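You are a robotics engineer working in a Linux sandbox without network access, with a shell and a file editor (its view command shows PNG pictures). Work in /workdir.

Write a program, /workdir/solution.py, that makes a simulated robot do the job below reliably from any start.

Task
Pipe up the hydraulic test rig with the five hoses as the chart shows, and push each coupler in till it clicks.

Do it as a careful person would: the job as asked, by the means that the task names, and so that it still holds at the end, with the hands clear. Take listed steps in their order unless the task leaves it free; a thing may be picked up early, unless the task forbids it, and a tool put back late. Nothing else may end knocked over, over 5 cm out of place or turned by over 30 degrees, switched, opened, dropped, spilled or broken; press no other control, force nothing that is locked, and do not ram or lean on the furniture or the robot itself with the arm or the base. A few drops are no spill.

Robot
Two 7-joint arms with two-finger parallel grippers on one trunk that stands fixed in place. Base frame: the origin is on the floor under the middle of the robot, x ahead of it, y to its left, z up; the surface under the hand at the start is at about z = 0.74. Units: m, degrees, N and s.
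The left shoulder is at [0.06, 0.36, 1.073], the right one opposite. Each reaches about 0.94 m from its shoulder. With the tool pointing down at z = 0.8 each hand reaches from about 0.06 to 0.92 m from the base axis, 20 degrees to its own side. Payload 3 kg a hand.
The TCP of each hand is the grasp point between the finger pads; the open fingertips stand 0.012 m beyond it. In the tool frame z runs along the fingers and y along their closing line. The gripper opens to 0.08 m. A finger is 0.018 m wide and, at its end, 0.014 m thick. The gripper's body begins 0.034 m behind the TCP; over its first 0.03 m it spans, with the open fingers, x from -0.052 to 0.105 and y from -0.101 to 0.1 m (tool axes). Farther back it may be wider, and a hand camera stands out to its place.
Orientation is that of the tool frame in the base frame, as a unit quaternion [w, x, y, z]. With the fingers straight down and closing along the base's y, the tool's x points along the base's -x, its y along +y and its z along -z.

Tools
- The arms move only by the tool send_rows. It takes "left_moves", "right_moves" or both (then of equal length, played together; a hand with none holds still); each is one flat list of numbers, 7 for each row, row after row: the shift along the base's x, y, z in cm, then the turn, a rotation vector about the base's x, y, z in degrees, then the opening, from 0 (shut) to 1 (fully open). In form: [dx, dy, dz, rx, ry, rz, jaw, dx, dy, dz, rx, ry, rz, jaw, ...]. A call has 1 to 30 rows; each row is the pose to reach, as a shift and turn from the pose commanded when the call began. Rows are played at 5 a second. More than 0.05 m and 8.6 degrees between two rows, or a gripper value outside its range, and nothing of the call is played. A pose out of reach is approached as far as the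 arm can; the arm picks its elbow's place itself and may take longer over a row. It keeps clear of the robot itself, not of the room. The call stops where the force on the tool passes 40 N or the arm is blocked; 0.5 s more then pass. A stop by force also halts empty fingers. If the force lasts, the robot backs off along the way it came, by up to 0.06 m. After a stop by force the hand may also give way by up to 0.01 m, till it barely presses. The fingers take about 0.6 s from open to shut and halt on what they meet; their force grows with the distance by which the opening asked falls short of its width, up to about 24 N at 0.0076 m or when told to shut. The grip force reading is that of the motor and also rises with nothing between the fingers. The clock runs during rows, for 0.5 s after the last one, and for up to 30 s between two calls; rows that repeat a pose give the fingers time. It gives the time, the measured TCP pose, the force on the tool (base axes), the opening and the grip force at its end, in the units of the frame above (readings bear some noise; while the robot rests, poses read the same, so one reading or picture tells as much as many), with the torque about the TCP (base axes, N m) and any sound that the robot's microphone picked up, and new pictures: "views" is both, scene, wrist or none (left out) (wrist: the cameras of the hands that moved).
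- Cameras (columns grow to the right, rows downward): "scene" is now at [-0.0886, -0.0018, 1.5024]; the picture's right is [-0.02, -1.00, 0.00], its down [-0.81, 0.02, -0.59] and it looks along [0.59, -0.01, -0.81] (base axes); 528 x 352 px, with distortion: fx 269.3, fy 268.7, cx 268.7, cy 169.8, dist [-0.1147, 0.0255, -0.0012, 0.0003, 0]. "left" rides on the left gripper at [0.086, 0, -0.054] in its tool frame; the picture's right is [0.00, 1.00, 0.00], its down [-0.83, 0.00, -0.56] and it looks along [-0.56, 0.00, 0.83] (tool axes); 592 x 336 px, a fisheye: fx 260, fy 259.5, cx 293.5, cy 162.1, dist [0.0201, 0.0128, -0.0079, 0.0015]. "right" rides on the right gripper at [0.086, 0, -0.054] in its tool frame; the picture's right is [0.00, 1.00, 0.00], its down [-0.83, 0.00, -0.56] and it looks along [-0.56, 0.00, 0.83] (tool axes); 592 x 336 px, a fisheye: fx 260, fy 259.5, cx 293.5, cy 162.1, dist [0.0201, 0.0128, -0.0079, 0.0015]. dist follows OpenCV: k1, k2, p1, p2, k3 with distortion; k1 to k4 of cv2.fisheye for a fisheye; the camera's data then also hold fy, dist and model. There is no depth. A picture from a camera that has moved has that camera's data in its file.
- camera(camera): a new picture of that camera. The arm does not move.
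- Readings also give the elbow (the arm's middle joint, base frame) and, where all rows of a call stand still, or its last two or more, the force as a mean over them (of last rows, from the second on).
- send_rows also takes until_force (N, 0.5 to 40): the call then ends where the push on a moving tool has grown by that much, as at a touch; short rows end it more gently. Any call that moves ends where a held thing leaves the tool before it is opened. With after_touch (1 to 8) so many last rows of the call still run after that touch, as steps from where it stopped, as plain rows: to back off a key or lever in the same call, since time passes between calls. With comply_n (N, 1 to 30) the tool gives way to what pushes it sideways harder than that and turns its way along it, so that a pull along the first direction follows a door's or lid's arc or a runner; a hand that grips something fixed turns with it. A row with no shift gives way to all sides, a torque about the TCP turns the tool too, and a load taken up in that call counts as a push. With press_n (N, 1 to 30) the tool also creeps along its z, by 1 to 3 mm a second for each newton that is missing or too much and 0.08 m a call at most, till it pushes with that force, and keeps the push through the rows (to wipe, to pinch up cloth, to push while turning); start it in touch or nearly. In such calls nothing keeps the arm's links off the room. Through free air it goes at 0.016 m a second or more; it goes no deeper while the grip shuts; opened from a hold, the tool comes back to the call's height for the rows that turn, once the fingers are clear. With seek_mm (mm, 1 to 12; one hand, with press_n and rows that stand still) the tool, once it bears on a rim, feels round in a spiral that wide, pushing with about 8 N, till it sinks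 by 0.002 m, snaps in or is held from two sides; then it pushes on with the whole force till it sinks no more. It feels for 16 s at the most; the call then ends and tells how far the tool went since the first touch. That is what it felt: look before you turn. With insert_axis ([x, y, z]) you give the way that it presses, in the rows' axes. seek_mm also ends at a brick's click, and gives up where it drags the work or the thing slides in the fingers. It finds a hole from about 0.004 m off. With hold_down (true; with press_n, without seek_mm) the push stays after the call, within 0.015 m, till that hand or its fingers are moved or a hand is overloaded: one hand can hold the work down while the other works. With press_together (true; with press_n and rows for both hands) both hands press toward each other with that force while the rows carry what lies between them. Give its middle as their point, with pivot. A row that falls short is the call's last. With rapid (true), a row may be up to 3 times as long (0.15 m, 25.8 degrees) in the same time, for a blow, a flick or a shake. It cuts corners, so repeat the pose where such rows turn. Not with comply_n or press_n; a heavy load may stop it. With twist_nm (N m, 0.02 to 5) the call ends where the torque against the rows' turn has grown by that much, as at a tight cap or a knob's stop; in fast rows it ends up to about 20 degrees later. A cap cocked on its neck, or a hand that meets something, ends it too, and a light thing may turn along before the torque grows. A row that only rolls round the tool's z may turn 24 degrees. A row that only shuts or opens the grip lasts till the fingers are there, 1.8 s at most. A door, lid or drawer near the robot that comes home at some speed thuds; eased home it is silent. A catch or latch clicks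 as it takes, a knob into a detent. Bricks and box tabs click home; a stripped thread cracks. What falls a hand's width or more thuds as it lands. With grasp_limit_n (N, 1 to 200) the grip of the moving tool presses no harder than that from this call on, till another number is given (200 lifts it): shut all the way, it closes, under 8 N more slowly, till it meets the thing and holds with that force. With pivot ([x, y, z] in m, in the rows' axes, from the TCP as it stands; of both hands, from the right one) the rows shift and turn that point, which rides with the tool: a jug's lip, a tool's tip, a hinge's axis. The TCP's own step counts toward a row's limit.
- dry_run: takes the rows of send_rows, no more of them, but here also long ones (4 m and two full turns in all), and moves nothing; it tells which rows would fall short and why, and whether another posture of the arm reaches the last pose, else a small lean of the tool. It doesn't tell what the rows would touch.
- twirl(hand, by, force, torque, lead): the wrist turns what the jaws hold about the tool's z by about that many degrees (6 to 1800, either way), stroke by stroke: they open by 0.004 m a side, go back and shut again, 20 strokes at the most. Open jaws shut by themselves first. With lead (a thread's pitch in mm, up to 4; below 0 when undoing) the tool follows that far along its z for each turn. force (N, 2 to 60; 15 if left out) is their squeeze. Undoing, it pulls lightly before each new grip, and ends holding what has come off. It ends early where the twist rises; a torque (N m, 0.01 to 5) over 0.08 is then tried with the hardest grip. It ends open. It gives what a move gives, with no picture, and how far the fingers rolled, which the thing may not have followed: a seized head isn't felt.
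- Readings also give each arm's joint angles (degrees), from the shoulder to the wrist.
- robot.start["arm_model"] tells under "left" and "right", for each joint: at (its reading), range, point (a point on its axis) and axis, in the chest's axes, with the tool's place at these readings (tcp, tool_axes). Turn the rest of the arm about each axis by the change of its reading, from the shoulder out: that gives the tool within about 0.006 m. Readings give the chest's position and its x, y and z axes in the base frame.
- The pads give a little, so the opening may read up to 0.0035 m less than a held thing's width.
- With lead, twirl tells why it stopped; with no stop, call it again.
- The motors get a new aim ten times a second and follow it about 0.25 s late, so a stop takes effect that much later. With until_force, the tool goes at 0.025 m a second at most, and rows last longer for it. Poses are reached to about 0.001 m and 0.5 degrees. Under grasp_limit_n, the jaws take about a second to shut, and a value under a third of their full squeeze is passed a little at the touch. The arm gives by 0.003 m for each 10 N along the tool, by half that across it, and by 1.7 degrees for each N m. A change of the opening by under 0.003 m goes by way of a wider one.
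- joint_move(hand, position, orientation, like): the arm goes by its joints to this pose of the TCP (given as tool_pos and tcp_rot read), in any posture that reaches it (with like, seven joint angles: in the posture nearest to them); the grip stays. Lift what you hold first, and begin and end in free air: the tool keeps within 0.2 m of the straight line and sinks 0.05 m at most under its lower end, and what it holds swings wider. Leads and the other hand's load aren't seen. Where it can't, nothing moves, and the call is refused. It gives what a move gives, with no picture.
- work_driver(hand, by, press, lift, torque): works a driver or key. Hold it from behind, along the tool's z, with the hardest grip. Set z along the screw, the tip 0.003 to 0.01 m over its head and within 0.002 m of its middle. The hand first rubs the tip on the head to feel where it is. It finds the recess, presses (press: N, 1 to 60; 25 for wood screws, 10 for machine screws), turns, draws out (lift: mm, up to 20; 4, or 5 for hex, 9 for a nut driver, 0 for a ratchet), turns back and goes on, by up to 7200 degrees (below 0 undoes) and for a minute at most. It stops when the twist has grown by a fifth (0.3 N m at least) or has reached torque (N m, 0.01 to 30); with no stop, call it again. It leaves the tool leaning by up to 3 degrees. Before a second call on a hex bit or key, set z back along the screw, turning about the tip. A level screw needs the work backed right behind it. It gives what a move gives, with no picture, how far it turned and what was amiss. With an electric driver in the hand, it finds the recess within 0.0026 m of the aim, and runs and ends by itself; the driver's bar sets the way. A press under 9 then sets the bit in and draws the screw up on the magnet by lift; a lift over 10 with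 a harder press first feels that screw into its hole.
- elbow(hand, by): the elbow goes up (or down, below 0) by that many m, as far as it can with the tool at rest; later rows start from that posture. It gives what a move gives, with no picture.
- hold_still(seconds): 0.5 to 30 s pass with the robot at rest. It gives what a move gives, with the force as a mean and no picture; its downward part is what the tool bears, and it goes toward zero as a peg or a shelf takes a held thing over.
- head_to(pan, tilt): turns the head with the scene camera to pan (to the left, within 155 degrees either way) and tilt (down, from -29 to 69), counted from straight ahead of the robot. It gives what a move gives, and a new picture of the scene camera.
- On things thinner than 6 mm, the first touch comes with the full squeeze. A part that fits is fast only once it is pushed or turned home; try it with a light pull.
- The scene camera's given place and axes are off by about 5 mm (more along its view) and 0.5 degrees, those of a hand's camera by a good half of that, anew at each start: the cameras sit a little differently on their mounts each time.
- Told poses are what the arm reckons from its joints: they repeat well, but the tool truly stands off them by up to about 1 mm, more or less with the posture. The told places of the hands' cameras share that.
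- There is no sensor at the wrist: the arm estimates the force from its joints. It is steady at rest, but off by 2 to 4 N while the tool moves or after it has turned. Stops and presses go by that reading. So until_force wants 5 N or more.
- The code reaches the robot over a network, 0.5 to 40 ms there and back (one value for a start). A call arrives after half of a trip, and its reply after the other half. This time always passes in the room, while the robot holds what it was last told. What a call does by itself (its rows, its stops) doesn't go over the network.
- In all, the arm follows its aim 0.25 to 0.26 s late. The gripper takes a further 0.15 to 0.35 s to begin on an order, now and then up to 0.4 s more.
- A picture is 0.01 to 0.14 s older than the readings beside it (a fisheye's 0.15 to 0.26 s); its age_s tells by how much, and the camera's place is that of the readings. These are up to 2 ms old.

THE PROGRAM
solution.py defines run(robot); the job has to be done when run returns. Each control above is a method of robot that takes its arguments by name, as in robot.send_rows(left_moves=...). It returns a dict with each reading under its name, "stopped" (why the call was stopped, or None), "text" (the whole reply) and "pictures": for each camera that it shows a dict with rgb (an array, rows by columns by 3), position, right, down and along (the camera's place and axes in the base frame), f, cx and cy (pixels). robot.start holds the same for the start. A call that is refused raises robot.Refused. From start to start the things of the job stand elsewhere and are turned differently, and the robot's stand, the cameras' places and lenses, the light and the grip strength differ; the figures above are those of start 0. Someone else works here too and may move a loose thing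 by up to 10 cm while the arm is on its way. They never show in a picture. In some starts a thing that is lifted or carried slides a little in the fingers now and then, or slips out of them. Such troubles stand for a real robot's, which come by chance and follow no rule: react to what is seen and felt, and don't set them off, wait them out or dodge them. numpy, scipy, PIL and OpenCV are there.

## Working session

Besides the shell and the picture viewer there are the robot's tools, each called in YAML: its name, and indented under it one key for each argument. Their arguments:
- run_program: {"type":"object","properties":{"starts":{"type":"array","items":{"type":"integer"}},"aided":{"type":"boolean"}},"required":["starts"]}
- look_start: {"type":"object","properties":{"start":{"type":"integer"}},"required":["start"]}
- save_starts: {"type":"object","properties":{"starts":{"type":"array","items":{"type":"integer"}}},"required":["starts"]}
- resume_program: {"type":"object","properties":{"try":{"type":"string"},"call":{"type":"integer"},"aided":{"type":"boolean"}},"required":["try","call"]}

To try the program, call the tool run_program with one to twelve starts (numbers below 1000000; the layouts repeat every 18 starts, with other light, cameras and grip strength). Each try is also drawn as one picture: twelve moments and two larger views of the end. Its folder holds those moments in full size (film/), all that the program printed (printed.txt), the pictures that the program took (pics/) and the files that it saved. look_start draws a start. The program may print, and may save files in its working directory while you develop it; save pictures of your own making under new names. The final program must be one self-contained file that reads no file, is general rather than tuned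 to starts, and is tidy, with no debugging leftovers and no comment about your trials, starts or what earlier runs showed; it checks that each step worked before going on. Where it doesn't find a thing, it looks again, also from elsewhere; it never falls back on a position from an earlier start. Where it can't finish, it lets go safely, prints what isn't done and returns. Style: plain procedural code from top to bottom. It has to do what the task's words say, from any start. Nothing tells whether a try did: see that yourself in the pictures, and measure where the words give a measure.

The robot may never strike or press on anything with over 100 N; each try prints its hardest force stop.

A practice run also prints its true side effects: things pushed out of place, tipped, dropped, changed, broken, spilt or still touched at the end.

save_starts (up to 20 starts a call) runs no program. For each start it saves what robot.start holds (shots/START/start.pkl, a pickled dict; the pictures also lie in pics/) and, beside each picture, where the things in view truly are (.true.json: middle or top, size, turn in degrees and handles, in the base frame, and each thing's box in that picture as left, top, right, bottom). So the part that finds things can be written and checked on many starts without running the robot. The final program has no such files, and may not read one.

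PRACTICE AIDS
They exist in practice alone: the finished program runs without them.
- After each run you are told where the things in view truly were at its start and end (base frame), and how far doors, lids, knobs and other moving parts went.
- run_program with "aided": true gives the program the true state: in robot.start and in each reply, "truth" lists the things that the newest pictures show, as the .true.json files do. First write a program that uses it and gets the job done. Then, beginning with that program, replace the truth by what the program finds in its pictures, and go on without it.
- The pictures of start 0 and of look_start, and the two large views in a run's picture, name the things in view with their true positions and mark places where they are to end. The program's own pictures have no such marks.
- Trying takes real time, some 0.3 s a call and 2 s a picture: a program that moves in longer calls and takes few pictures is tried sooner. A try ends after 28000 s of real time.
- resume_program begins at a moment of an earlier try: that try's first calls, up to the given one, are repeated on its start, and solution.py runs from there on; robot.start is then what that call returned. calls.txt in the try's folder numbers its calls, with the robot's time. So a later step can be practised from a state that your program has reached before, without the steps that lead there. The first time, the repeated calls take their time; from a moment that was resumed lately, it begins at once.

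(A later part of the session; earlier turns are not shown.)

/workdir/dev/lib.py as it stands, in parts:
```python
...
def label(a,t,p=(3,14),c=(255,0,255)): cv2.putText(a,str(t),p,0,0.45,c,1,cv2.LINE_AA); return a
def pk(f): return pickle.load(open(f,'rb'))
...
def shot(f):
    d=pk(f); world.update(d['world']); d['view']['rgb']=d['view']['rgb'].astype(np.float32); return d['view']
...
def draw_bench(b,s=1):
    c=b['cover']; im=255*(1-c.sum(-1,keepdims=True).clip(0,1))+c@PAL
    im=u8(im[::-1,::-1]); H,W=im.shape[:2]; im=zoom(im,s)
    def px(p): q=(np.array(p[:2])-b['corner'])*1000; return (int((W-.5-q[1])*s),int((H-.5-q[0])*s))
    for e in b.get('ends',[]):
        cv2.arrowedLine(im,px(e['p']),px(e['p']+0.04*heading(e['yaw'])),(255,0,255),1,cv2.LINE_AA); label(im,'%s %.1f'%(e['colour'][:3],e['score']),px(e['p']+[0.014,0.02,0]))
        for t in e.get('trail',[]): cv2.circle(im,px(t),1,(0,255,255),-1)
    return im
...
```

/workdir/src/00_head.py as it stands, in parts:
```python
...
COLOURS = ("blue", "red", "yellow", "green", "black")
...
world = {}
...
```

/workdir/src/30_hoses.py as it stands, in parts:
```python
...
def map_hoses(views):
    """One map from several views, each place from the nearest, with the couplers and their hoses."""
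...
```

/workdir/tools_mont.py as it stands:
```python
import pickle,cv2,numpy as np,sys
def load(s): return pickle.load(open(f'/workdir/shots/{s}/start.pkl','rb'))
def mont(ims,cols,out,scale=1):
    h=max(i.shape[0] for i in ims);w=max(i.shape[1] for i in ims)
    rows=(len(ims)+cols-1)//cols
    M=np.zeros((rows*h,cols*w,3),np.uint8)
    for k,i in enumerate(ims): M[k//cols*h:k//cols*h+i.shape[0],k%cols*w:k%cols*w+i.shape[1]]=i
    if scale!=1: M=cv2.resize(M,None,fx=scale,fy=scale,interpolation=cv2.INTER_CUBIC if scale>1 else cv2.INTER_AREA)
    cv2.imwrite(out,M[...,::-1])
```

```bash
cd /workdir && cat src/40_arms.py src/50_plans.py
```

```text
# ---------------------------------------------------------------- the arms' kinematics

def joint_frames(hand, q):
    """For a batch of joint angles: the TCP, the tool's axes and each joint's point and axis."""
    model = world["arm_model"][hand]
    spin, shift = np.tile(np.eye(3), (len(q), 1, 1)), np.tile(world["chest"], (len(q), 1))
    points, axes = [], []
    for k, (point, axis) in enumerate(zip(np.array(model["point"]), unit(model["axis"]))):
        points.append(spin @ point + shift)
        axes.append(spin @ axis)
        angle = np.radians(q[:, k] - model["at"][k])[:, None, None]
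        cross = np.array([[0, -axis[2], axis[1]], [axis[2], 0, -axis[0]], [-axis[1], axis[0], 0]])
        spin = spin @ (np.eye(3) + np.sin(angle) * cross + (1 - np.cos(angle)) * (cross @ cross))
        shift = points[-1] - spin @ point
    return (spin @ np.array(model["tcp"]) + shift, spin @ np.array(model["tool_axes"]).T,
            np.stack(points, 1), np.stack(axes, 1))


def joints_toward(hand, q, p, R, rounds):
    """Least joint motion toward a pose, as the robot moves; gives the joints and what is left over."""
    for _ in range(rounds):
        tcp, tool, points, axes = joint_frames(hand, q)
        jacobian = np.concatenate([np.cross(axes, tcp[:, None] - points), axes], 2)
        error = np.c_[p - tcp, 0.5 * np.cross(tool, R, axis=-2).sum(-1)]
        square = jacobian.transpose(0, 2, 1) @ jacobian + 1e-4 * np.eye(6)
        step = np.degrees(jacobian @ np.linalg.solve(square, error[..., None]))[..., 0]
        q = q + step * np.minimum(1, 25 / (np.abs(step).max(1, keepdims=True) + 1e-9))
    return q, norm(error * [1, 1, 1, 0.2, 0.2, 0.2])


def arm_balls(hand, q):
    """Balls that cover the arm from the elbow to the fingers: their middles and radii."""
    tcp, tool, points, axes = joint_frames(hand, q)
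    inward = -1 if hand == "left" else 1
    elbow, wrist, back = points[:, 3], points[:, 5], -tool[:, :, 2]
    up_arm = -axes[:, 4] * inward
    balls = [(elbow + 0.06 * axes[:, 3], 0.068), (elbow - 0.06 * axes[:, 3], 0.068), (wrist + 0.28 * up_arm, 0.065),
             (wrist + 0.14 * up_arm + 0.04 * inward * axes[:, 5], 0.08), (wrist, 0.062),
             (wrist + 0.08 * inward * axes[:, 5], 0.058), (tcp + 0.24 * back, 0.06), (tcp + 0.14 * back, 0.075),
             (tcp + 0.07 * back + 0.07 * tool[:, :, 1], 0.045), (tcp + 0.07 * back - 0.07 * tool[:, :, 1], 0.045),
             (tcp + 0.06 * back + 0.09 * tool[:, :, 0], 0.025), (tcp + 0.06 * back, 0.056), (tcp + 0.01 * back, 0.03)]
    return np.stack([middle for middle, _ in balls], 1), np.array([radius for _, radius in balls])


def hand_gap(p, R, opening=None, plugged=()):
    """The hand's least distance from the rig, the chart and plugged couplers; with an opening, the fingers count too."""
    boxes = list(HAND_BOXES)
    if opening is not None:
        boxes.append((-0.009, 0.009, -opening / 2 - 0.014, opening / 2 + 0.014, -0.035, FINGERTIP))
    points = np.concatenate([np.stack(np.meshgrid(*[np.linspace(lo, hi, 2 + int((hi - lo) / 0.012)) for lo, hi in
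                                                    np.reshape(box, (3, 2))]), -1).reshape(-1, 3) for box in boxes])
    couplers = np.reshape([(-0.036, 0.0, y - 0.008, y + 0.008, 0.0, z + 0.007) for _, y, z in PORTS[list(plugged)]], (-1, 6))
    return float(gap_to_boxes(to_rig(p + points @ R.T), np.r_[RIG_BOXES, CHART_BOX, couplers]).min())


def posture_room(hand, q):
    """How far postures stay from the joints' ends and the wall, in degrees; 2 mm count as one."""
    ends = np.array(world["arm_model"][hand]["range"])
    room = np.minimum(q - ends[:, 0], ends[:, 1] - q).min(1)
    middles, radii = arm_balls(hand, q)
    wall = (to_rig(middles)[..., 1] - radii).min(1) - BENCH_RIGHT
    return np.minimum.reduce([room, q[:, 3] - 35, 4 + wall / 0.002])


def postures_for(hand, p, R):
    """Joint angles that reach a pose, with the elbow in various places."""
    inward = -1 if hand == "left" else 1
    swing = inward * yaw_of(p - world["chest"] - world["arm_model"][hand]["point"][0])
    spin = wrap(swing - inward * yaw_of(-R[:, 0]) + 45) - 45
    seeds = [[swing + lean, 15, -lean, 125, wrist, 30, spin + lap - wrist] for lap in (-360, 0, 360)
             for lean in (-40, -20, 0, 20, 40, 60) for wrist in (-80, -40, 0, 40, 80)
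             if -240 < spin + lap - wrist < 150]
    q, left_over = joints_toward(hand, np.array(seeds, float), p, R, 12)
    return q[(left_over < 0.002) & (posture_room(hand, q) > 4)]


def poses_along(path, step, step_deg):
    """The poses after the first of a path, in steps no longer than given."""
    poses = []
    for (p0, R0), (p1, R1) in zip(path, path[1:]):
        spin = Rot.from_matrix(R1 @ R0.T).as_rotvec()
        count = max(1, int(np.ceil(max(norm(p1 - p0) / step, np.degrees(norm(spin)) / step_deg))))
        parts = np.arange(1, count + 1)[:, None] / count
        poses += zip(p0 + parts * (p1 - p0), Rot.from_rotvec(parts * spin).as_matrix() @ R0)
    return poses


def rehearse(hand, q, path):
    """Where postures end that follow a path, and at what cost; infinite if they cannot."""
    first, room, travel = q, np.full(len(q), 90.0), np.zeros(len(q))
    for p, R in poses_along(path, 0.04, 15):
        moved, left_over = joints_toward(hand, q, p, R, 2)
        room = np.minimum(room, np.where(left_over < 0.02, posture_room(hand, moved), -1))
        travel += np.abs(moved - q).max(1)
        q = moved
        if room.max() < 5:
            break
    cost = (np.maximum(20 - room, 0) / 10) ** 2 + travel / 400 + np.abs(np.c_[first, q][:, [2, 4, 9, 11]]).sum(1) / 400
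    return q, np.where(room < 5, np.inf, cost)


def best_posture(hand, path):
    """The posture at a path's start that follows it most easily, and its cost."""
    postures = postures_for(hand, *path[0])
    if len(postures) == 0:
        return None, np.inf
    costs = rehearse(hand, postures, path)[1]
    return postures[costs.argmin()], float(costs.min())


# ---------------------------------------------------------------- moving and looking

def take_readings(reply):
    for hand in HANDS:
        if hand + "_tool_pos" in reply:
            w, x, y, z = reply[hand + "_tcp_rot"]
            world[hand].update(p=np.array(reply[hand + "_tool_pos"], float), R=Rot.from_quat([x, y, z, w]).as_matrix(),
                               q=np.array(reply[hand + "_joint angles"], float), width=reply[hand + "_grip_width"],
                               force=np.array(reply[hand + "_force"], float))
    return reply


def move(hand, path=(), opening=None, speed=0.2, hold=0, **options):
    """Plays a path of (position, axes) poses; gives the last reply."""
    arm = world[hand]
    if opening is not None:
        arm["opening"] = opening
    poses = poses_along([arm["aim"]] + list(path), speed / 5, 8.0)
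    poses += [poses[-1] if poses else arm["aim"]] * hold
    while True:
        batch, poses = poses[:22], poses[22:]
        p0, R0 = arm["aim"]
        rows = [np.r_[100 * (p - p0), Rot.from_matrix(R @ R0.T).as_rotvec(degrees=True), arm["opening"] / 0.08]
                for p, R in batch]
        reply = take_readings(world["robot"].send_rows(**{hand + "_moves": np.ravel(rows).tolist()}, **options))
        if not reply["stopped"] and norm(arm["p"] - batch[-1][0]) > 0.012:
            reply = dict(reply, stopped="it fell short")
        if not reply["stopped"]:
            arm["aim"] = batch[-1]
        elif touched(reply):
            line = poses_along([arm["aim"]] + batch, 0.0002, 1.0)
            arm["aim"] = min(line, key=lambda pose: norm(pose[0] - arm["p"]))
        else:
            arm["aim"] = (arm["p"], arm["R"])
        if reply["stopped"] or not poses:
            return reply


def touched(reply):
    return "as much as was asked" in (reply["stopped"] or "")


def glide(hand, path, **options):
    """A move that is meant to meet nothing."""
    reply = move(hand, path, **options)
    if reply["stopped"]:
        raise Failed(f"the {hand} hand was stopped: {reply['stopped']}")


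def shifted(hand, shift):
    p, R = world[hand]["aim"]
    return [(p + shift, R)]


def swing(hand, p, R, q=None, direct=False):
    """Goes by the joints through free air to a pose, in the posture q; from higher up if the rig is near."""
    arm = world[hand]
    if q is None:
        q, _ = best_posture(hand, [(p, R), (p, R)])
    if q is None:
        raise Failed(f"the {hand} arm does not reach {p.round(2)}")
    if np.abs(q - arm["q"]).max() < 8 and norm(arm["p"] - p) < 0.003 and np.abs(arm["R"] - R).max() < 0.02:
        return
    passed = zip(*joint_frames(hand, np.linspace(arm["q"], q, 16)[1:-1])[:2])
    if not direct and any(hand_gap(*pose, 0.04) < 0.025 or pose[0][2] < TABLE_Z + 0.09 for pose in passed):
        ends = np.array(world["arm_model"][hand]["range"])
        high = np.clip(joints_toward(hand, q[None], p + 0.13 * Z, R, 6)[0], ends[:, 0] + 8, ends[:, 1] - 8)
        swing(hand, *[part[0] for part in joint_frames(hand, high)[:2]], high[0], direct=True)
    x, y, z, w = Rot.from_matrix(R).as_quat()
    try:
        reply = take_readings(world["robot"].joint_move(hand=hand, position=p.tolist(), like=q.tolist(),
                                                        orientation=[float(v) for v in (w, x, y, z)]))
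    except world["robot"].Refused as refusal:
        raise Failed(f"the {hand} arm has no way there: {refusal}") from None
    arm["aim"] = (arm["p"], arm["R"])
    if reply["stopped"] or norm(arm["p"] - p) > 0.01:
        raise Failed(f"the {hand} arm was stopped: {reply['stopped']}")
    arm["aim"] = (p, R)


def rig_pose(x, y, z, yaw=0.0, tilt=0.0, roll=0.0):
    return from_rig([x, y, z]), tool_axes(world["rig_yaw"] + yaw, tilt, roll)


def look(hand, tag=''):
    """A picture of a hand's camera, with its true place and the tool's pose that goes with it."""
    view = as_view(world["robot"].camera(camera=hand)["pictures"][hand])
    tool = view["R"] @ CAMERA_R.T
    view.update(tool_R=tool, tool_p=view["p"] - tool @ CAMERA_P, width=world[hand]["width"])
    dbg_save(tag, remounted(view, world[hand]["mount"]), hand)
    return remounted(view, world[hand]["mount"])


# ---------------------------------------------------------------- planning

NO_PLAN = dict(cost=np.inf)


def cheapest(plans):
    return min(plans, key=lambda plan: plan["cost"], default=NO_PLAN)


def holding(p, yaw, above=0.0, roll=0.0):
    """The tool's pose that holds a sleeve's middle over the point p of the rig's frame."""
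    tcp = p + above * Z + turn(Z, yaw) @ turn(X, roll) @ [-GRIP_BACK, 0.0, GRIP_Z - AXIS_Z]
    return rig_pose(*tcp, yaw, TILT, roll)


def before_port(port, out, above=0.0):
    """The tool's pose with the sleeve that far from a port; the hand leans aside of the tipper's barrel."""
    return holding(PORTS[port] - (SLEEVE_END + out) * X, 0.0, above, 36.0 if PORT_NAMES[port] == "TIP" else 0.0)


def hands_for(*points):
    """The hands that may go to all these points while the other one is parked."""
    return [hand for hand in HANDS if all(p[1] > -0.15 if hand == "left" else p[1] < 0.20 for p in points)]


def other_hoses(bench, colour):
    """A search tree of the places that the hoses of all other colours cover."""
    others = [k for k in range(5) if COLOURS[k] != colour]
    points = bench["corner"] + np.argwhere((bench["cover"][::2, ::2] > [0.4, 0.4, 0.4, 0.4, 0.6])[..., others].any(-1)) / 500
    for end in bench["ends"]:
        if end["colour"] == colour:
            local = (points - end["p"][:2]) @ turn(Z, end["yaw"])[:2, :2]
            points = points[(np.abs(local) > [0.026, 0.014]).any(1)]
    return cKDTree(np.r_[points, [[9.0, 9.0]] * 3])


def room_at(others, points):
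    """How far points are from the other hoses; stray specks do not count."""
    return others.query(np.asarray(points)[..., :2], 3)[0][..., -1]


def grip_room(others, p, yaw):
    """The free room round the open fingers at a coupler; below zero where the hand cannot go."""
    if hand_gap(*holding(p, yaw), GAPE, world["plugged"]) < 0.006 or p[0] < BENCH_FRONT + 0.008:
        return -1.0
    return float(room_at(others, p + patch(range(-14, 7, 4), range(-27, 28, 3)) @ turn(Z, yaw).T).min())


def crowding(others, p, yaw):
    return 4 * max(0.0, 1 - grip_room(others, p, yaw) / 0.04) ** 2


def landings(others, colour, first, second):
    """Where a hose's free end may lie while the first is in its port: (cost, place, yaw), best first."""
    found = []
    for depth in (0.16, 0.18, 0.20, 0.22):
        aside = np.sqrt((LENGTHS[colour] - 0.08) ** 2 - (depth - 0.07) ** 2) * np.sign(first - second)
        p, yaw = np.array([-depth, PORTS[first, 1] + aside, AXIS_Z]), yaw_of([0.11 - depth, aside])
        found.append((crowding(others, p, yaw) + 25 * abs(depth - 0.175), p, yaw))
    return sorted(found, key=lambda landing: landing[0])


def resting_places(others, colour, coming_from):
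    """Where to lay down a coupler whose hose comes from that side: (cost, place, yaw), best first."""
    if ports_of(colour, True):
        return landings(others, colour, *ports_of(colour, True), *ports_of(colour, False))
    found, home = [], PORTS[world["chart"][colour], 1].mean()
    for depth, side in itertools.product((0.16, 0.185, 0.21), np.arange(-0.38, 0.39, 0.04)):
        p, yaw = np.array([-depth, side, AXIS_Z]), 70.0 if side > coming_from else -70.0
        found.append((crowding(others, p, yaw) + 10 * depth + 6 * abs(side - home)
                      + 15 * max(0.0, 0.8 * LENGTHS[colour] - abs(side - coming_from)), p, yaw))
    return sorted(found, key=lambda place: place[0])


def way_up(p, yaw):
    """From a grip on the bench up, and far enough from the rig to turn the hand."""
    return [holding(p, yaw), holding(p, yaw, OVER), holding(np.minimum(p, [-0.125, 9, 9]), yaw, OVER)]


def way_in(port):
    return [before_port(port, 0.095, 0.05), before_port(port, 0.05)]


def plan_second(end, first, port):
    """The cheapest way to take a lying end to its hose's second port, turned so that it makes a plain loop."""
    p, yaw = end["p"], end["yaw"]
    natural = 120 * np.sign(first - port)
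    between = np.array([min(p[0] / 2 - 0.05, -0.125), (p[1] + PORTS[port, 1]) / 2, AXIS_Z])
    way = [holding(p, yaw, 0.04), holding(between, (natural + wrap(yaw - natural)) / 2, 0.09)] + way_in(port)
    plans = []
    for hand in hands_for(p, PORTS[port]):
        q, cost = best_posture(hand, way_up(p, yaw)[:2] + way + [before_port(port, -0.005)])
        plans.append(dict(step=connect, cost=cost, hand=hand, q=q, end=end, way=way, port=port, far=p))
    return cheapest(plans)


def plan_first(end, others):
    """The cheapest way to plug in an end of a loose hose, trailing its other end to where it can be gripped."""
    colour, best = end["colour"], NO_PLAN
    for first, second in itertools.permutations(world["chart"][colour]):
        for cost, p, yaw in landings(others, colour, first, second)[:3]:
            if not hands_for(end["p"], PORTS[first]) or cost >= best["cost"]:
                break
            cost += plan_second(dict(p=p, yaw=yaw + 15 * np.sign(yaw)), first, second)["cost"]
            for trailed in (0.15, 0.10) if cost < best["cost"] else ():
                top = p + 0.065 * X + trailed * np.sign(yaw) * Y
                low = np.array([top[0], (top[1] + 2 * PORTS[first, 1]) / 3, AXIS_Z])
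                way = way_up(end["p"], end["yaw"]) + [holding(top, 0.0, LENGTHS[colour] - 0.07), holding(low, 0.0, 0.12)]
                for hand in hands_for(end["p"], PORTS[first], top):
                    q, effort = best_posture(hand, way + way_in(first) + [before_port(first, -0.005)])
                    best = cheapest([best, dict(step=connect, cost=cost + effort + 20 * (0.15 - trailed), hand=hand, q=q,
                                                end=end, way=way[1:] + way_in(first), port=first, far=p)])
    return best


def plan_connect(end, others):
    done, free = ports_of(end["colour"], True), ports_of(end["colour"], False)
    room = grip_room(others, end["p"], end["yaw"])
    if room < 0.003 or end["score"] == 0:
        return NO_PLAN
    plan = plan_second(end, *done, *free) if done else plan_first(end, others)
    return dict(plan, cost=plan["cost"] + 2 * max(0.0, 1 - room / 0.012))


def plan_relay(end, others):
    """Grips an end that cannot be plugged from where it lies, or the hose behind it, and lays it elsewhere."""
    colour, trail = end["colour"], end["trail"]
    grips = [(end["p"], end["yaw"], 0.0)] * (end["score"] > 0)
    grips += [(trail[k], yaw_of(trail[k - 2] - trail[k + 2]) + askew, 0.02 + 0.005 * k)
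              for k in range(3, min(len(trail) - 2, 20 if ports_of(colour, True) else 34), 3) for askew in (0, -30, 30)]
    places = resting_places(others, colour, trail[-1, 1])
    for p, yaw, behind in [grip for grip in grips if grip_room(others, *grip[:2]) > 0.003][:8]:
        for hand in [hand for hand in hands_for(p) if best_posture(hand, way_up(p, yaw))[1] < np.inf]:
            for cost, goal, goal_yaw in [place for place in places if hand in hands_for(place[1])][:3]:
                spot = goal - min(behind, 0.1) * heading(goal_yaw)
                way = way_up(p, yaw) + [holding(spot, goal_yaw, 0.08), holding(spot, goal_yaw, 0.015)]
                q, effort = best_posture(hand, way)
                if effort < np.inf and plan_connect(dict(end, p=goal, yaw=goal_yaw, score=1), others)["cost"] < np.inf:
                    return dict(step=relay, cost=cost + effort + 40 * behind, hand=hand, q=q, end=end, way=way[1:],
                                grip=(p, yaw) if behind else None, far=trail[-1])
    return NO_PLAN


def plan_rake(end, others):
    """Draws a hose away from the rig with shut fingers: from behind it, or pressing on it where there is no room."""
    plans, trail = [], end["trail"]
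    for k, pressing, tilt, depth in itertools.product(range(4, min(len(trail) - 2, 27), 2), (0, 1), (15, 22, 28), (0.17, 0.2)):
        slant = abs(unit(trail[k + 2] - trail[k - 2])[0])
        edge = trail[k, 0] + (-0.004 if pressing else 0.009 + 0.016 * slant)
        tcp = np.array([edge, trail[k, 1], 0.0]) - tool_axes(0, tilt) @ [0.009, 0.0, FINGERTIP]
        goal = np.array([-depth, tcp[1], tcp[2]])
        if slant < 0.75 and tcp[0] > goal[0] + 0.03 and hand_gap(*rig_pose(*tcp, tilt=tilt), 0.0, world["plugged"]) > 0.004:
            in_loop = any(PORTS[ports, 1].min() - 0.025 < tcp[1] < PORTS[ports, 1].max() + 0.025
                          for ports in [ports_of(colour, True) for colour in COLOURS] if ports)
            room = room_at(others, np.linspace(tcp, goal, 30))
            cost = (abs(k - (4 if pressing else 8)) / 5 + 2 * pressing + tilt / 10 + 20 * in_loop + 4 * (room[0] < 0.02)
                    + (room.min() < 0.016) + 10 * depth + min(crowding(others, end["p"] + goal - tcp, end["yaw"]), 4))
            plans.append((cost, tcp, goal, tilt, pressing))
    for cost, tcp, goal, tilt, pressing in sorted(plans, key=lambda plan: plan[0])[:12]:
        way = [rig_pose(*p, tilt=tilt) for p in (tcp + 0.17 * Z - 0.02 * X, tcp + 0.11 * Z, tcp + 0.012 * Z, goal)]
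        for hand in sorted(hands_for(tcp), key=lambda hand: (hand == "left") != (tcp[1] > 0)):
            q, effort = best_posture(hand, way + [rig_pose(*goal + 0.15 * Z)])
            if effort < np.inf and cost < 20:
                return dict(step=rake, cost=cost + effort - 3, hand=hand, q=q, end=end, way=way, pressing=pressing)
    return NO_PLAN


def hindrance(bench, end):
    """A cost for starting on a hose that lies under another, or whose loop will lie over a loose one."""
    k, sides = COLOURS.index(end["colour"]), PORTS[world["chart"][end["colour"]], 1]
    loose = [j for j in range(5) if j != k and not ports_of(COLOURS[j], True)]
    cover = on_map(bench, end["trail"][2:-4])
    under = (cover[:, k] < 0.25) & (cover[:, loose] > 0.5).any(1)
    trapped = {other["colour"] for other in bench["ends"] if other["colour"] != end["colour"]
               and any(x > -0.12 and sides.min() < y < sides.max() for x, y, _ in other["trail"])}
    return 4.0 * under.any() + 1.5 * len(trapped)


def plan_hose(bench, colour):
    """The best next step for one hose. Begun hoses come first, then those that later couplers would hem in."""
    ends, others = [end for end in bench["ends"] if end["colour"] == colour], other_hoses(bench, colour)
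    begun = bool(ports_of(colour, True))

    def best(planners, extra):
        plans = [plan for planner in planners for end in ends for plan in [planner(end, others)] if plan["cost"] < np.inf]
        for plan in plans:
            repeats = sum(step is plan["step"] and norm(p - plan["end"]["p"]) < 0.03 for step, p in world["tried"][colour])
            plan["cost"] += extra + 6 * repeats ** 2 + (0 if begun or plan["step"] is rake else hindrance(bench, plan["end"]))
            dbg('  option', colour, plan['step'].__name__, plan['end']['p'][:2].round(3), plan['end']['yaw'], plan['hand'], plan.get('port'), 'cost %.1f' % plan['cost'])
        return cheapest(plans)

    urgency = -30 if begun else 0
    plan = best([plan_connect], urgency)
    if not begun and not any(hand_gap(*holding(end["p"], end["yaw"]), GAPE, range(10)) > 0.007 and end["p"][1] > -0.5
                             for end in ends):
        return cheapest([dict(plan, cost=plan["cost"] - 6), best([plan_rake, plan_relay], -10)])
    if plan["cost"] > urgency + 12:
        plan = cheapest([plan, best([plan_rake, plan_relay], urgency + 6)])
    return plan
```

```bash
cd /workdir && cat src/60_steps.py dev/dbg.py dev/lib.py dev/seq.py dev/lg.sh
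```

```text
# ---------------------------------------------------------------- the steps of the job

def touch_down(hand, depth):
    """Lowers the hand by at most depth till it touches; gives the TCP's height over the bench."""
    goal = shifted(hand, -depth * Z)
    if not touched(move(hand, goal, speed=0.012, until_force=6)):
        raise Failed("the fingers did not meet the bench")
    dbg('touch', round(to_rig(world[hand]["p"])[2], 4))
    return to_rig(world[hand]["p"])[2]


def close_look(hand, end):
    """Follows a lying coupler with the hand's camera till the hand stands right over it; gives its place and yaw."""
    colour, p, yaw = end["colour"], end["p"], end["yaw"]
    for _ in range(3):
        glide(hand, [holding(p, yaw, 0.045)], hold=1)
        view = look(hand, 'close_' + colour)
        middle, axes, match = fit_coupler(view, colour, from_rig(p), turn(Z, world["rig_yaw"] + yaw), [10, 10, 0.2, 8, 3, 20])
        before = p, yaw
        p, yaw = at_height(to_rig(middle), AXIS_Z), yaw_of(axes[:, 0]) - world["rig_yaw"]
        if match < 1.2:
            around = bench_map(view, *(before[0][:2, None] + np.arange(-0.075, 0.075, 0.001)))
            near = [other for other in find_ends(around) if other["colour"] == colour]
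            p, yaw = (near[0]["p"], near[0]["yaw"]) if near else (p + X, yaw)
        if norm(p - end["p"]) > 0.035 or abs(wrap(yaw - end["yaw"])) > 30 or hand_gap(*holding(p, yaw), GAPE, world["plugged"]) < 0.002:
            break
        if match >= 1.2 and norm(p - before[0]) < 0.009 and abs(wrap(yaw - before[1])) < 17:
            return p, yaw
    raise Failed(f"the {colour} coupler does not lie where it did")


def pick_up(plan, others):
    """Grips a coupler's sleeve, or the hose at the plan's grip; gives how far ahead of the TCP that is held."""
    hand, end, grip = plan["hand"], plan["end"], plan.get("grip")
    arm, (p, yaw) = world[hand], grip or (end["p"], end["yaw"])
    swing(hand, *holding(p, yaw, OVER), rehearse(hand, plan["q"][None], way_up(p, yaw)[:2])[0][0])
    arm["opening"] = GAPE + np.clip(grip_room(others, p, yaw) - 0.007, 0, 0.008)
    if grip is None:
        p, yaw = close_look(hand, end)
    glide(hand, [holding(p, yaw, 0.028), holding(p, yaw, 0.016)], speed=0.1)
    if touch_down(hand, 0.022) > GRIP_Z + 0.002:
        raise Failed("the fingers came down on something")
    glide(hand, shifted(hand, 0.0005 * Z), opening=0.0, hold=3)
    if not (0.0105 < arm["width"] < 0.0152 if grip is None else 0.001 < arm["width"] < 0.0152):
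        glide(hand, [], opening=GAPE, hold=3)
        raise Failed(f"the fingers missed the {end['colour']} hose")
    return (from_rig(p) - arm["p"]) @ heading(world["rig_yaw"] + yaw)


def lay_down(hand):
    """Lowers what the hand holds onto the bench, lets go and rises."""
    move(hand, shifted(hand, (GRIP_Z + 0.003 - to_rig(world[hand]["p"])[2]) * Z), speed=0.025, until_force=7)
    glide(hand, [], opening=GAPE, hold=3)
    glide(hand, shifted(hand, 0.03 * Z), speed=0.06)
    glide(hand, shifted(hand, 0.10 * Z))


def line_up(hand, colour, port, ahead):
    """Looks at the held coupler and its port; gives the tool's pose with the tip just at the port's mouth."""
    glide(hand, [before_port(port, 0.05)], speed=0.1, hold=1)
    view = look(hand, 'held_' + colour)
    p, R, match = fit_held(view, colour, ahead)
    ring = find_ring(view, from_rig(PORTS[port]), 0.005)
    dbg('ring', None if ring is None else (1000 * (to_rig(ring) - PORTS[port])).round(1), 'ahead %.4f' % ahead)
    if ring is None:
        ring = from_rig(PORTS[port])
    tool = before_port(port, 0)[1]
    level = view["tool_R"] @ tool_axes(0, TILT).T
    droop = -np.degrees(np.arcsin(R[:, 0] @ level[:, 2]))
    tool = turn(tool[:, 1], np.clip(droop, -3, 4) - droop) @ tool
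    mouth = ring - tool @ ((p + TIP_END * R[:, 0] - view["tool_p"]) @ view["tool_R"])
    seated = mouth + (TIP_END - SLEEVE_END) * heading(world["rig_yaw"])
    if match < 0.9 or hand_gap(seated, tool, 0.014) < -0.0005:
        raise Failed(f"the {colour} coupler has slid in the fingers")
    return mouth, tool


def plug_in(hand, colour, port, ahead):
    """Feels the held coupler into its port, pushes till it clicks, tries it with a light pull and lets go."""
    arm, inward = world[hand], heading(world["rig_yaw"])
    for lift in (0.0, 0.0, 0.0013, -0.0013, 0.0025):
        mouth, tool = line_up(hand, colour, port, ahead)
        mouth = mouth + lift * np.cross(inward, tool[:, 1])
        glide(hand, [(mouth - 0.009 * inward, tool)], speed=0.1)
        offset = arm["aim"][0] - arm["p"]
        reply = move(hand, [(mouth + offset + depth * inward, tool) for depth in (-0.005, 0.008)], speed=0.012, until_force=6)
        depth = (arm["p"] - mouth) @ inward
        dbg('depth', (1000 * (arm['p'] - mouth)).round(1), 'offset', (1000 * offset).round(1))
        if depth < 0.0018:
            ahead -= depth
            continue
        for force in (18, 26):
            if "snap" not in reply["text"]:
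                reply = move(hand, shifted(hand, 0.014 * inward), speed=0.012, until_force=force)
                dbg('pushed', (1000 * (arm['p'] - mouth)).round(1), 'snap' in reply["text"])
        home = arm["p"]
        held_fast = touched(move(hand, shifted(hand, -0.006 * inward), speed=0.008, until_force=7 if "snap" in reply["text"] else 14))
        dbg('pull', held_fast, (1000 * (arm['p'] - home)).round(1))
        if held_fast and norm(arm["p"] - home) < 0.002 and ("snap" in reply["text"] or (home - mouth) @ inward > 0.008):
            world["plugged"].add(port)
            glide(hand, [], opening=0.022, hold=3)
            glide(hand, shifted(hand, -0.004 * inward - 0.03 * tool[:, 2]), speed=0.06)
            glide(hand, shifted(hand, -0.04 * inward + 0.11 * Z))
            return
    raise Failed(f"the {colour} coupler does not go into {PORT_NAMES[port]}")


def connect(plan, others):
    ahead = pick_up(plan, others)
    glide(plan["hand"], plan["way"], speed=0.15)
    plug_in(plan["hand"], plan["end"]["colour"], plan["port"], ahead)


def relay(plan, others):
    pick_up(plan, others)
    glide(plan["hand"], plan["way"], speed=0.15)
    lay_down(plan["hand"])


def rake(plan, others):
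    hand, way = plan["hand"], plan["way"]
    swing(hand, *way[0], plan["q"])
    glide(hand, way[1:3], opening=0.0, speed=0.12)
    touch_down(hand, 0.018)
    rise = -0.001 if plan["pressing"] else 0.001
    move(hand, shifted(hand, rise * Z) + shifted(hand, at_height(way[3][0] - way[2][0], rise)), speed=0.025, until_force=15)
    glide(hand, shifted(hand, 0.004 * heading(world["rig_yaw"]) + 0.004 * Z) + [(way[3][0] + 0.15 * Z, tool_axes(world["rig_yaw"]))])


def back_out(plan, others):
    """After a step that failed: lays down what the hand still holds and lifts it clear."""
    hand = plan["hand"]
    arm, inward = world[hand], heading(world["rig_yaw"])
    if arm["opening"] == 0 and arm["width"] > 0.0015:
        move(hand, shifted(hand, min(0.0, -0.065 - to_rig(arm["p"])[0]) * inward), speed=0.05)
        move(hand, [(at_height(arm["p"], max(arm["p"][2], TABLE_Z + 0.11)) - 0.03 * inward, arm["R"])], speed=0.1)
        ways = [[holding(p, yaw, 0.08), holding(p, yaw, 0.02)]
                for _, p, yaw in resting_places(others, plan["end"]["colour"], plan["far"][1]) if hand in hands_for(p)]
        for way in ways[:12]:
            if rehearse(hand, arm["q"][None], [arm["aim"]] + way)[1][0] < np.inf:
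                move(hand, way, speed=0.12)
                break
        lay_down(hand)
    else:
        move(hand, [(at_height(arm["p"], max(arm["p"][2], TABLE_Z + 0.17)) - 0.01 * inward, arm["R"])], speed=0.12)


def lookout(hand):
    return rig_pose(-0.08, 0.26 if hand == "left" else -0.26, 0.26, tilt=-22)


def parked(hand):
    return rig_pose(-0.10, 0.50 if hand == "left" else -0.45, 0.28, tilt=-10)


def survey():
    for hand in sorted(HANDS, key=lambda hand: abs(to_rig(world[hand]["p"])[1])):
        swing(hand, *lookout(hand))
    bench = map_hoses([look(hand, 'over') for hand in HANDS])
    dbg('ENDS', *['%s(%.0f,%.0f,%.0f)%.1f' % (e['colour'][:3], *1000 * e['p'][:2], e['yaw'], e['score']) for e in bench['ends']])
    return bench


def locate_rig(robot):
    """Finds the rig with the head's camera, then exactly from its ports with the hands' cameras."""
    p, yaw, score = find_rig(as_view(robot.start["pictures"]["scene"]))
    for pan, tilt in ((0, 52), (0, 40), (25, 50), (-25, 50)):
        if score < 0.68:
            for hand, side in zip(HANDS, (0.36, -0.36)):
                swing(hand, np.array([0.42, side, 1.12]), tool_axes(0), direct=True)
            p, yaw, score = max((p, yaw, score), find_rig(as_view(robot.head_to(pan=pan, tilt=tilt)["pictures"]["scene"])),
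                                key=lambda found: found[2])
    dbg('rig', p, yaw, score)
    if score < 0.5:
        raise Failed("the rig is not to be seen")
    world.update(rig_p=p, rig_yaw=yaw)
    for shift in (0.0, 0.03, -0.03):
        views = []
        for hand in HANDS:
            swing(hand, *lookout(hand))
        p, yaw, _ = find_rig(look("left" if shift else "right", 'rig'), np.r_[world["rig_p"][:2], world["rig_yaw"]])
        dbg('rig', p, yaw, _)
        world.update(rig_p=p, rig_yaw=yaw)
        for hand, sides in zip(HANDS, ((0.2, 0.05), (-0.26, -0.08))):
            for side in sides:
                glide(hand, [rig_pose(-0.055, side + shift, 0.125, tilt=TILT)], hold=1)
                views.append(look(hand, 'ports'))
            glide(hand, [lookout(hand)])
        if fit_ports(views) >= 4 and fit_ports(views) >= 10:
            return
    raise Failed("the rig's ports are not to be seen")


def look_at_chart():
    for hand, side, tilt in (("right", -0.06, 15), ("left", 0.10, 15), ("right", -0.15, 25), ("left", 0.04, 25)):
        glide(hand, [rig_pose(0.02, side, 0.32, tilt=tilt)], hold=1)
        chart = read_chart(look(hand, 'chart'))
        glide(hand, [lookout(hand)])
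        if chart:
            return chart
    raise Failed("the chart cannot be read")


def set_up(robot):
    take_readings(robot.start)
    for hand in HANDS:
        arm = world[hand]
        mount = find_mount(as_view(robot.start["pictures"][hand]), arm["width"])
        arm.update(aim=(arm["p"], arm["R"]), opening=0.08, mount=np.zeros(6) if mount is None else mount)
    locate_rig(robot)
    world["chart"] = look_at_chart()


def pipe_up():
    for _ in range(30):
        bench = survey()
        begun = [colour for colour in COLOURS if len(ports_of(colour, True)) == 1]
        plan = cheapest([plan_hose(bench, colour) for colour in begun])
        if plan["cost"] > -5:
            plan = cheapest([plan] + [plan_hose(bench, colour) for colour in COLOURS if not ports_of(colour, True)])
        if plan["cost"] == np.inf:
            return
        colour, idle = plan["end"]["colour"], HANDS[plan["hand"] == "left"]
        others = other_hoses(bench, colour)
        world["tried"][colour].append((plan["step"], plan["end"]["p"]))
        dbg('PLAN', _n[0] - 1, plan['step'].__name__, plan['hand'], colour, plan['end']['p'][:2].round(3), PORT_NAMES[plan['port']] if 'port' in plan else (plan.get('pressing'), plan.get('grip')), 'far', plan.get('far', X)[:2].round(3), 'cost %.1f' % plan['cost'])
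        try:
            swing(idle, *parked(idle))
            plan["step"](plan, others)
        except Failed as failure:
            dbg('FAILED', failure)
            back_out(plan, others)


def run(robot):
    world.update(robot=robot, arm_model=robot.start["arm_model"], chest=np.array(robot.start["chest position"]), left={}, right={},
                 rig_p=np.array([9.0, 0.0, TABLE_Z]), rig_yaw=0.0, plugged=set(), tried={colour: [] for colour in COLOURS})
    try:
        set_up(robot)
        pipe_up()
    except Failed as failure:
        dbg('GAVE UP', failure)
        print("Stopped:", failure)
    missing = [name for port, name in enumerate(PORT_NAMES) if port not in world["plugged"]]
    dbg('RESULT', missing)
    print("Not connected: " + ", ".join(missing) if missing else "All ten couplers are in.")


# ---- development only
import pickle as _pk, time as _time, traceback as _tb
_n = [0]
def dbg(*a):
    with open('log.txt', 'a') as f:
        print('[%.0f c%d]' % (world.get('_t', 0), world.get('_calls', 0)), *a, file=f)
def dbg_save(tag, view, hand, **more):
    _n[0] += 1
    w = {k: v for k, v in world.items() if k not in ('robot', 'views', 'map')}
    _pk.dump(dict(view=dict(view, rgb=view['rgb'].astype(np.uint8)), hand=hand, world=w, **more), open('%03d_%s.pkl' % (_n[0], tag), 'wb'))
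    dbg('pic', _n[0], tag, hand)
class Rec:
    def __init__(s, r): s.r = r; s.start = r.start; s.Refused = r.Refused
    def __getattr__(s, name):
        def call(**k):
            r = getattr(s.r, name)(**k)
            world['_t'] = r.get('time_s', world.get('_t', 0)); world['_calls'] = world.get('_calls', 0) + 1
            if 'truth' in r: world['_truth'] = r['truth']
            if name in ('send_rows', 'joint_move'):
                h = k.get('hand') or ('left' if 'left_moves' in k else 'right')
                extra = [l for l in r['text'].split('\n') if not l.startswith(('left_', 'right_', 'chest', 'head p', 'time_s', 'left joints', 'right joints', 'stop'))]
                p = (1000 * to_rig(r[h + '_tool_pos'])).round(1).tolist() if 'rig_p' in world else r[h + '_tool_pos']
                dbg('   .', name[:5], h[0], p, 'F', r[h + '_force'], 'w', r[h + '_grip_width'], r[h + '_gripper_force'], 'q', *np.round(r[h + '_joint angles']).astype(int).tolist(), ('STOP ' + r['stopped'][:150]) if r['stopped'] else '', *extra)
            return r
        return call
np.set_printoptions(suppress=True, linewidth=200)
_run = run
def run(robot):
    try:
        _run(Rec(robot))
    except Exception:
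        dbg('CRASH', _tb.format_exc())
        raise
import glob,pickle,json,time,sys,os
for _f in sorted(glob.glob('/workdir/src/*.py')): exec(compile(open(_f).read(),_f,'exec'))
from tools_mont import mont,load
def u8(a): return np.ascontiguousarray(np.clip(a,0,255).astype(np.uint8))
def zoom(a,s): return cv2.resize(u8(a),None,fx=s,fy=s,interpolation=cv2.INTER_CUBIC)
def label(a,t,p=(3,14),c=(255,0,255)): cv2.putText(a,str(t),p,0,0.45,c,1,cv2.LINE_AA); return a
def pk(f): return pickle.load(open(f,'rb'))
np.set_printoptions(suppress=True,linewidth=200)
def dbg(*a):
    if os.environ.get('V'): print(*a)
def dbg_save(*a,**k): pass
def shot(f):
    d=pk(f); world.update(d['world']); d['view']['rgb']=d['view']['rgb'].astype(np.float32); return d['view']
def files(run,pat='*'): return sorted(glob.glob('/workdir/runs/%03d_*/%s.pkl'%(int(run),pat)))
PAL=np.array([(40,80,255),(255,30,30),(240,200,0),(20,170,40),(0,0,0)],float)
def draw_bench(b,s=1):
    c=b['cover']; im=255*(1-c.sum(-1,keepdims=True).clip(0,1))+c@PAL
    im=u8(im[::-1,::-1]); H,W=im.shape[:2]; im=zoom(im,s)
    def px(p): q=(np.array(p[:2])-b['corner'])*1000; return (int((W-.5-q[1])*s),int((H-.5-q[0])*s))
    for e in b.get('ends',[]):
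        cv2.arrowedLine(im,px(e['p']),px(e['p']+0.04*heading(e['yaw'])),(255,0,255),1,cv2.LINE_AA); label(im,'%s %.1f'%(e['colour'][:3],e['score']),px(e['p']+[0.014,0.02,0]))
        for t in e.get('trail',[]): cv2.circle(im,px(t),1,(0,255,255),-1)
    return im
def draw_fit(v,p,R,s=3,half=(55,65),txt=''):
    c=project(v,p).astype(int); x0,y0=c[0]-half[0],c[1]-half[1]
    im=np.pad(v['rgb'],((200,200),(200,200),(0,0)))[y0+200:y0+200+2*half[1],x0+200:x0+200+2*half[0]]
    im=zoom(255*(im/255)**0.75,s)
    for e in coupler_outline((v['p']-p)@R)[0]:
        for q in project(v,p+e@R.T): cv2.circle(im,tuple((((q-[x0,y0]+.5)*s-.5)*16).astype(int).tolist()),12,(255,0,255),-1,cv2.LINE_AA,4)
    return label(im,txt,c=(0,255,255))
import sys; sys.path.insert(0,'/workdir'); exec(open('/workdir/dev/lib.py').read())
# usage: seq.py rundir [from to [cols]] : top-down colour pictures of all surveys
def top(vs,step=0.002):
    xs=np.arange(0.04,-0.31,-step); ys=np.arange(0.52,-0.58,-step)
    g=np.stack(np.meshgrid(xs,ys,[AXIS_Z],indexing='ij'),-1)[:,:,0]
    P=[sample(cv2.GaussianBlur(v['rgb'],(0,0),0.6),project(v,from_rig(g))) for v in vs]
    P=[p*190/np.median(p[40:120,200:320],(0,1)) for p in P]
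    return u8(np.where((ys>0)[None,:,None],P[0],P[1]))
if __name__=='__main__':
    fs=sorted(glob.glob('runs/%s/*over.pkl'%sys.argv[1])); prs=list(zip(fs[::2],fs[1::2]))
    if len(sys.argv)>2: prs=[p for p in prs if int(sys.argv[2])<=int(os.path.basename(p[0])[:3])<=int(sys.argv[3])]
    mont([label(top([shot(a),shot(b)]),os.path.basename(a)[:3],(3,170)) for a,b in prs],2,'tmp/a.png')
#!/bin/bash
# compact log filter
sed -E 's/STOP stopped( in row [0-9]+)? \((left|right) hand\): the force on the tool changed by as much as was asked.{0,70}/TOUCH/; s/\(the readings.*//; s/, /,/g; s/ +/ /g; s/ \. send_//' | cut -c1-${1:-170}
```

```bash
cd /workdir && ls runs && ls runs/008* | head -60 && cat dev/t5.py
```

```text
002_start1
003_start0
004_start0
005_start0
006_start4
007_start4
008_start1
008_start11
008_start14
008_start8
009_start1
009_start11
009_start8
010_start1
010_start11
010_start14
010_start8
runs/008_start1:
001_over.pkl
002_ports.pkl
003_ports.pkl
004_over.pkl
005_ports.pkl
006_ports.pkl
007_chart.pkl
calls.txt
film
film.png
pics
printed.txt
solution.py

runs/008_start11:
001_over.pkl
002_ports.pkl
003_ports.pkl
004_over.pkl
005_ports.pkl
006_ports.pkl
007_chart.pkl
calls.txt
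film
film.png
pics
printed.txt
solution.py

runs/008_start14:
001_over.pkl
002_ports.pkl
003_ports.pkl
004_over.pkl
005_ports.pkl
006_ports.pkl
007_chart.pkl
calls.txt
film
film.png
pics
printed.txt
solution.py

runs/008_start8:
001_over.pkl
002_ports.pkl
003_ports.pkl
004_over.pkl
005_ports.pkl
006_ports.pkl
007_chart.pkl
calls.txt
film
film.png
pics
printed.txt
solution.py
from lib import *
def qm(q): return Rot.from_quat([q[1],q[2],q[3],q[0]]).as_matrix()
V=[];rel=[]
for f in sorted(glob.glob('runs/00[3-7]*/*.pkl')):
    d=pk(f)
    for h in HANDS:
        if h in d['pictures']:
            v=as_view(d['pictures'][h]);p=np.array(d[h+'_tool_pos']);R=qm(d[h+'_tcp_rot']);rel.append(np.r_[(v['p']-p)@R,(R.T@v['R'])[:,2]])
print(np.median(rel,0),np.std(rel,0))
cp=np.median(rel,0)[:3]*[1,0,1];al=unit(np.median(rel,0)[3:]*[1,0,1]);cR=np.c_[Y,np.cross(al,Y),al]
for s in range(20):
    d=load(s)
    for h in HANDS: V.append((dict(as_view(d['pictures'][h]),p=cp,R=cR),d[h+'_grip_width']))
for f in ['runs/004_start0/013_c.pkl','runs/003_start0/009_c.pkl','runs/007_start4/002_drag.pkl','runs/007_start4/005_over.pkl']:
    d=pk(f);V.append((dict(as_view(d['pictures']['left']),p=cp,R=cR),d['left_grip_width']))
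def edges(w,g):
    zb,yo,zt,ys=g;P=[];N=[];x=.0088
    for s in (1,-1):
        for a,b,n in [((x,.0015,zb),(x,.006,zb),(0,0,1)),((x,yo,zt+.003),(x,yo,zb-.002),(0,1,0)),((x-.002,ys,zt),(-x+.002,ys,zt),(0,1,0)),((-x,.001,zt),(-x,.0055,zt),(0,0,-1))]:
            P.append((np.linspace(a,b,8)+[0,w/2,0])*[1,s,1]);N.append(np.tile(np.array(n)*[1,s,1],(8,1)))
    return np.array(P),np.array(N)
def measure(v,w,g):
    P,N=edges(w,g);px=project(v,P);t=unit(np.gradient(px,axis=1));n=np.stack([-t[...,1],t[...,0]],-1);n*=np.sign(((project(v,P+N*1e-3)-px)*n).sum(-1))[...,None]
    P=P.reshape(-1,3);n=n.reshape(-1,2);gray=cv2.GaussianBlur(v['rgb'].mean(-1),(0,0),.8)
    G=np.array(list(itertools.product(np.arange(-.011,.0111,.0006),np.arange(-.011,.0111,.0006),np.arange(-.012,.0121,.0015))))
    q=project(v,P-(G@v['R'].T)[:,None]);sc=np.clip(sample(gray,q+2.5*n)-sample(gray,q-2.5*n),-20,60).mean(1);k=sc.argmax()
    o=np.arange(-3,3.01,.1);L=q[k][:,None]+o[:,None]*n[:,None];gr=sample(gray,L+n[:,None],cv2.INTER_CUBIC)-sample(gray,L-n[:,None],cv2.INTER_CUBIC)
    return L[np.arange(len(L)),gr.argmax(1)],n*(gr.max(1)>15)[:,None],G[k]
g=np.array([.012,.0094,-.003,.0087])
M=[measure(v,w,g) for v,w in V]
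def fit(i,g):
    v,w=V[i];px,n,t=M[i];P=edges(w,g)[0].reshape(-1,3)
    return least_squares(lambda m:np.r_[((project(remounted(v,m),P)-px)*n).sum(1)/.5,m/np.repeat([.003,.005],3)],np.r_[t,0,0,0],loss='soft_l1',x_scale=1e-3)

def rr(i,m,g):
    v,w=V[i];px,n,t=M[i];P=edges(w,g)[0].reshape(-1,3)
    return np.r_[((project(remounted(v,m),P)-px)*n).sum(1)/.5,m/np.array([.002,.002,.004,.004,.004,.004])]
ms=[np.r_[m[2],0,0,0] for m in M]
for it in range(12):
    H=np.zeros((4,4));b=np.zeros(4);S=[]
    for i in range(len(V)):
        x=np.r_[ms[i],g];r=rr(i,x[:6],x[6:]);J=np.array([(rr(i,(x+e)[:6],(x+e)[6:])-r)/1e-6 for e in np.eye(10)*1e-6]).T
        w=1/np.sqrt(1+r**2)*.5;w[-6:]=1;J*=w[:,None];r=r*w;Pm=np.linalg.pinv(J[:,:6]);Q=np.eye(len(r))-J[:,:6]@Pm
        if i!=42: H+=J[:,6:].T@Q@J[:,6:];b+=J[:,6:].T@Q@r
        S.append((Pm,J[:,6:],r))
    dg=-np.linalg.solve(H,b);g=g+dg
    ms=[m-Pm@(r+Jg@dg) for m,(Pm,Jg,r) in zip(ms,S)]
print(g,np.sqrt(np.diag(np.linalg.inv(H))))
for i in (0,40,41,8,42,43,1,9): print(i,(ms[i]*1e3).round(2))
A=np.array(ms[:40])*1e3;print(A.mean(0),A.std(0),abs(A).max(0),np.round([np.median(abs(rr(i,ms[i],g))) for i in range(44)],2))
print(np.median([rr(i,ms[i],g)[:64].reshape(8,8) for i in range(40)],0).round(1))
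```

View /workdir/start0/pics/000_scene.png

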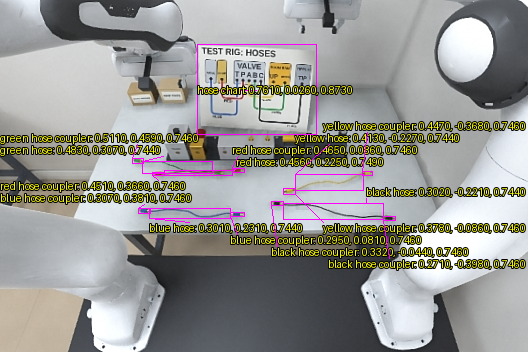

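```bash
cd /workdir && cat tools_mont.py && ls shots/0 shots/0/pics && python3 -c "
import json
d=json.load(open('shots/0/pics/000_scene.true.json'))
print(json.dumps(d)[:2500])"
```

```text
import pickle,cv2,numpy as np,sys
def load(s): return pickle.load(open(f'/workdir/shots/{s}/start.pkl','rb'))
def mont(ims,cols,out,scale=1):
    h=max(i.shape[0] for i in ims);w=max(i.shape[1] for i in ims)
    rows=(len(ims)+cols-1)//cols
    M=np.zeros((rows*h,cols*w,3),np.uint8)
    for k,i in enumerate(ims): M[k//cols*h:k//cols*h+i.shape[0],k%cols*w:k%cols*w+i.shape[1]]=i
    if scale!=1: M=cv2.resize(M,None,fx=scale,fy=scale,interpolation=cv2.INTER_CUBIC if scale>1 else cv2.INTER_AREA)
    cv2.imwrite(out,M[...,::-1])
shots/0:
pics
start.pkl

shots/0/pics:
000_left.json
000_left.png
000_left.true.json
000_right.json
000_right.png
000_right.true.json
000_scene.json
000_scene.png
000_scene.true.json
{"time_s": 0.0, "things": [{"name": "blue hose", "centre": [0.301, 0.231, 0.744], "corners": [[0.296, 0.1, 0.746], [0.296, 0.1, 0.746], [0.306, 0.362, 0.746], [0.306, 0.362, 0.746]], "top_z": 0.747, "box": [149, 208, 230, 218]}, {"name": "blue hose coupler", "centre": [0.307, 0.381, 0.746], "size": [0.013, 0.015, 0.04], "yaw": 51.0, "tilt": 90, "foot_top_z": [0.74, 0.753], "box": [138, 208, 150, 213]}, {"name": "blue hose coupler", "centre": [0.295, 0.081, 0.746], "size": [0.013, 0.015, 0.04], "yaw": 55.0, "tilt": 90, "foot_top_z": [0.74, 0.753], "box": [230, 212, 244, 216]}, {"name": "red hose", "centre": [0.456, 0.225, 0.749], "corners": [[0.452, 0.347, 0.746], [0.464, 0.105, 0.746], [0.464, 0.105, 0.746], [0.452, 0.347, 0.746]], "top_z": 0.757, "box": [164, 170, 232, 175]}, {"name": "red hose coupler", "centre": [0.451, 0.366, 0.746], "size": [0.013, 0.015, 0.04], "yaw": 53.0, "tilt":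 90, "foot_top_z": [0.74, 0.753], "box": [152, 172, 164, 175]}, {"name": "red hose coupler", "centre": [0.465, 0.086, 0.746], "size": [0.013, 0.015, 0.04], "yaw": -51.0, "tilt": 90, "foot_top_z": [0.74, 0.753], "box": [232, 168, 244, 172]}, {"name": "yellow hose", "centre": [0.413, -0.227, 0.744], "corners": [[0.383, -0.104, 0.746], [0.443, -0.349, 0.746], [0.443, -0.349, 0.746], [0.383, -0.104, 0.746]], "top_z": 0.747, "box": [295, 174, 363, 190]}, {"name": "yellow hose coupler", "centre": [0.378, -0.086, 0.746], "size": [0.013, 0.015, 0.04], "yaw": 74.0, "tilt": 90, "foot_top_z": [0.74, 0.753], "box": [283, 188, 295, 194]}, {"name": "yellow hose coupler", "centre": [0.447, -0.368, 0.746], "size": [0.013, 0.015, 0.04], "yaw": 65.0, "tilt": 90, "foot_top_z": [0.74, 0.753], "box": [362, 171, 372, 175]}, {"name": "green hose", "centre": [0.483, 0.307, 0.744], "corners": [[0.458, 0.173, 0.746], [0.458, 0.173, 0.746], [0.508, 0.441, 0.746], [0.508, 0.441, 0.746]], "top_z": 0.747, "box": [142, 161, 212, 173]}, {"name": "green hose coupler", "centre": [0.511, 0.459, 0.746], "size": [0.013, 0.015, 0.04], "yaw": 35.0, "tilt": 90, "foot_top_z": [0.74, 0.753], "box": [132, 158, 143, 163]}, {"name": "green hose coupler", "centre": [0.454, 0.155, 0.746], "size": [0.013, 0.015, 0.04], "yaw": -17.0, "tilt": 90, "foot_top_z": [0.74, 0.753]}, {"name": "black hose", "centre": [0.302, -0.221, 0.744], "corners": [[0.275, -0.38, 0.746], [0.275, -0.38, 0.746], [0.329, -0.062, 0.746], [0.329, -0.062, 0.746]], "top_z": 0.747, "box": [283, 203, 383, 219]}, {"name": "black hose coupler", "centre": 
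```

```bash
cd /workdir && cat > dev/p1.py <<'E'
import sys; sys.path.insert(0,'/workdir'); exec(open('/workdir/dev/lib.py').read())
ims=[]
for r in ('008_start1','008_start8','008_start11','008_start14'):
    fs=sorted(glob.glob('runs/%s/*over.pkl'%r)); 
    w=pk(sorted(glob.glob('runs/%s/*chart.pkl'%r))[0])['world']
    vs=[shot(f) for f in fs]; world.update(w)
    world.update(chart=dict(blue=[0,2],red=[1,3],yellow=[4,7],green=[5,8],black=[6,9]),plugged=set(),tried={c:[] for c in COLOURS})
    b=map_hoses(vs); ims.append(label(draw_bench(b),r))
mont(ims,1,'tmp/a.png')
E
python3 dev/p1.py
```

```text
(no output)
```

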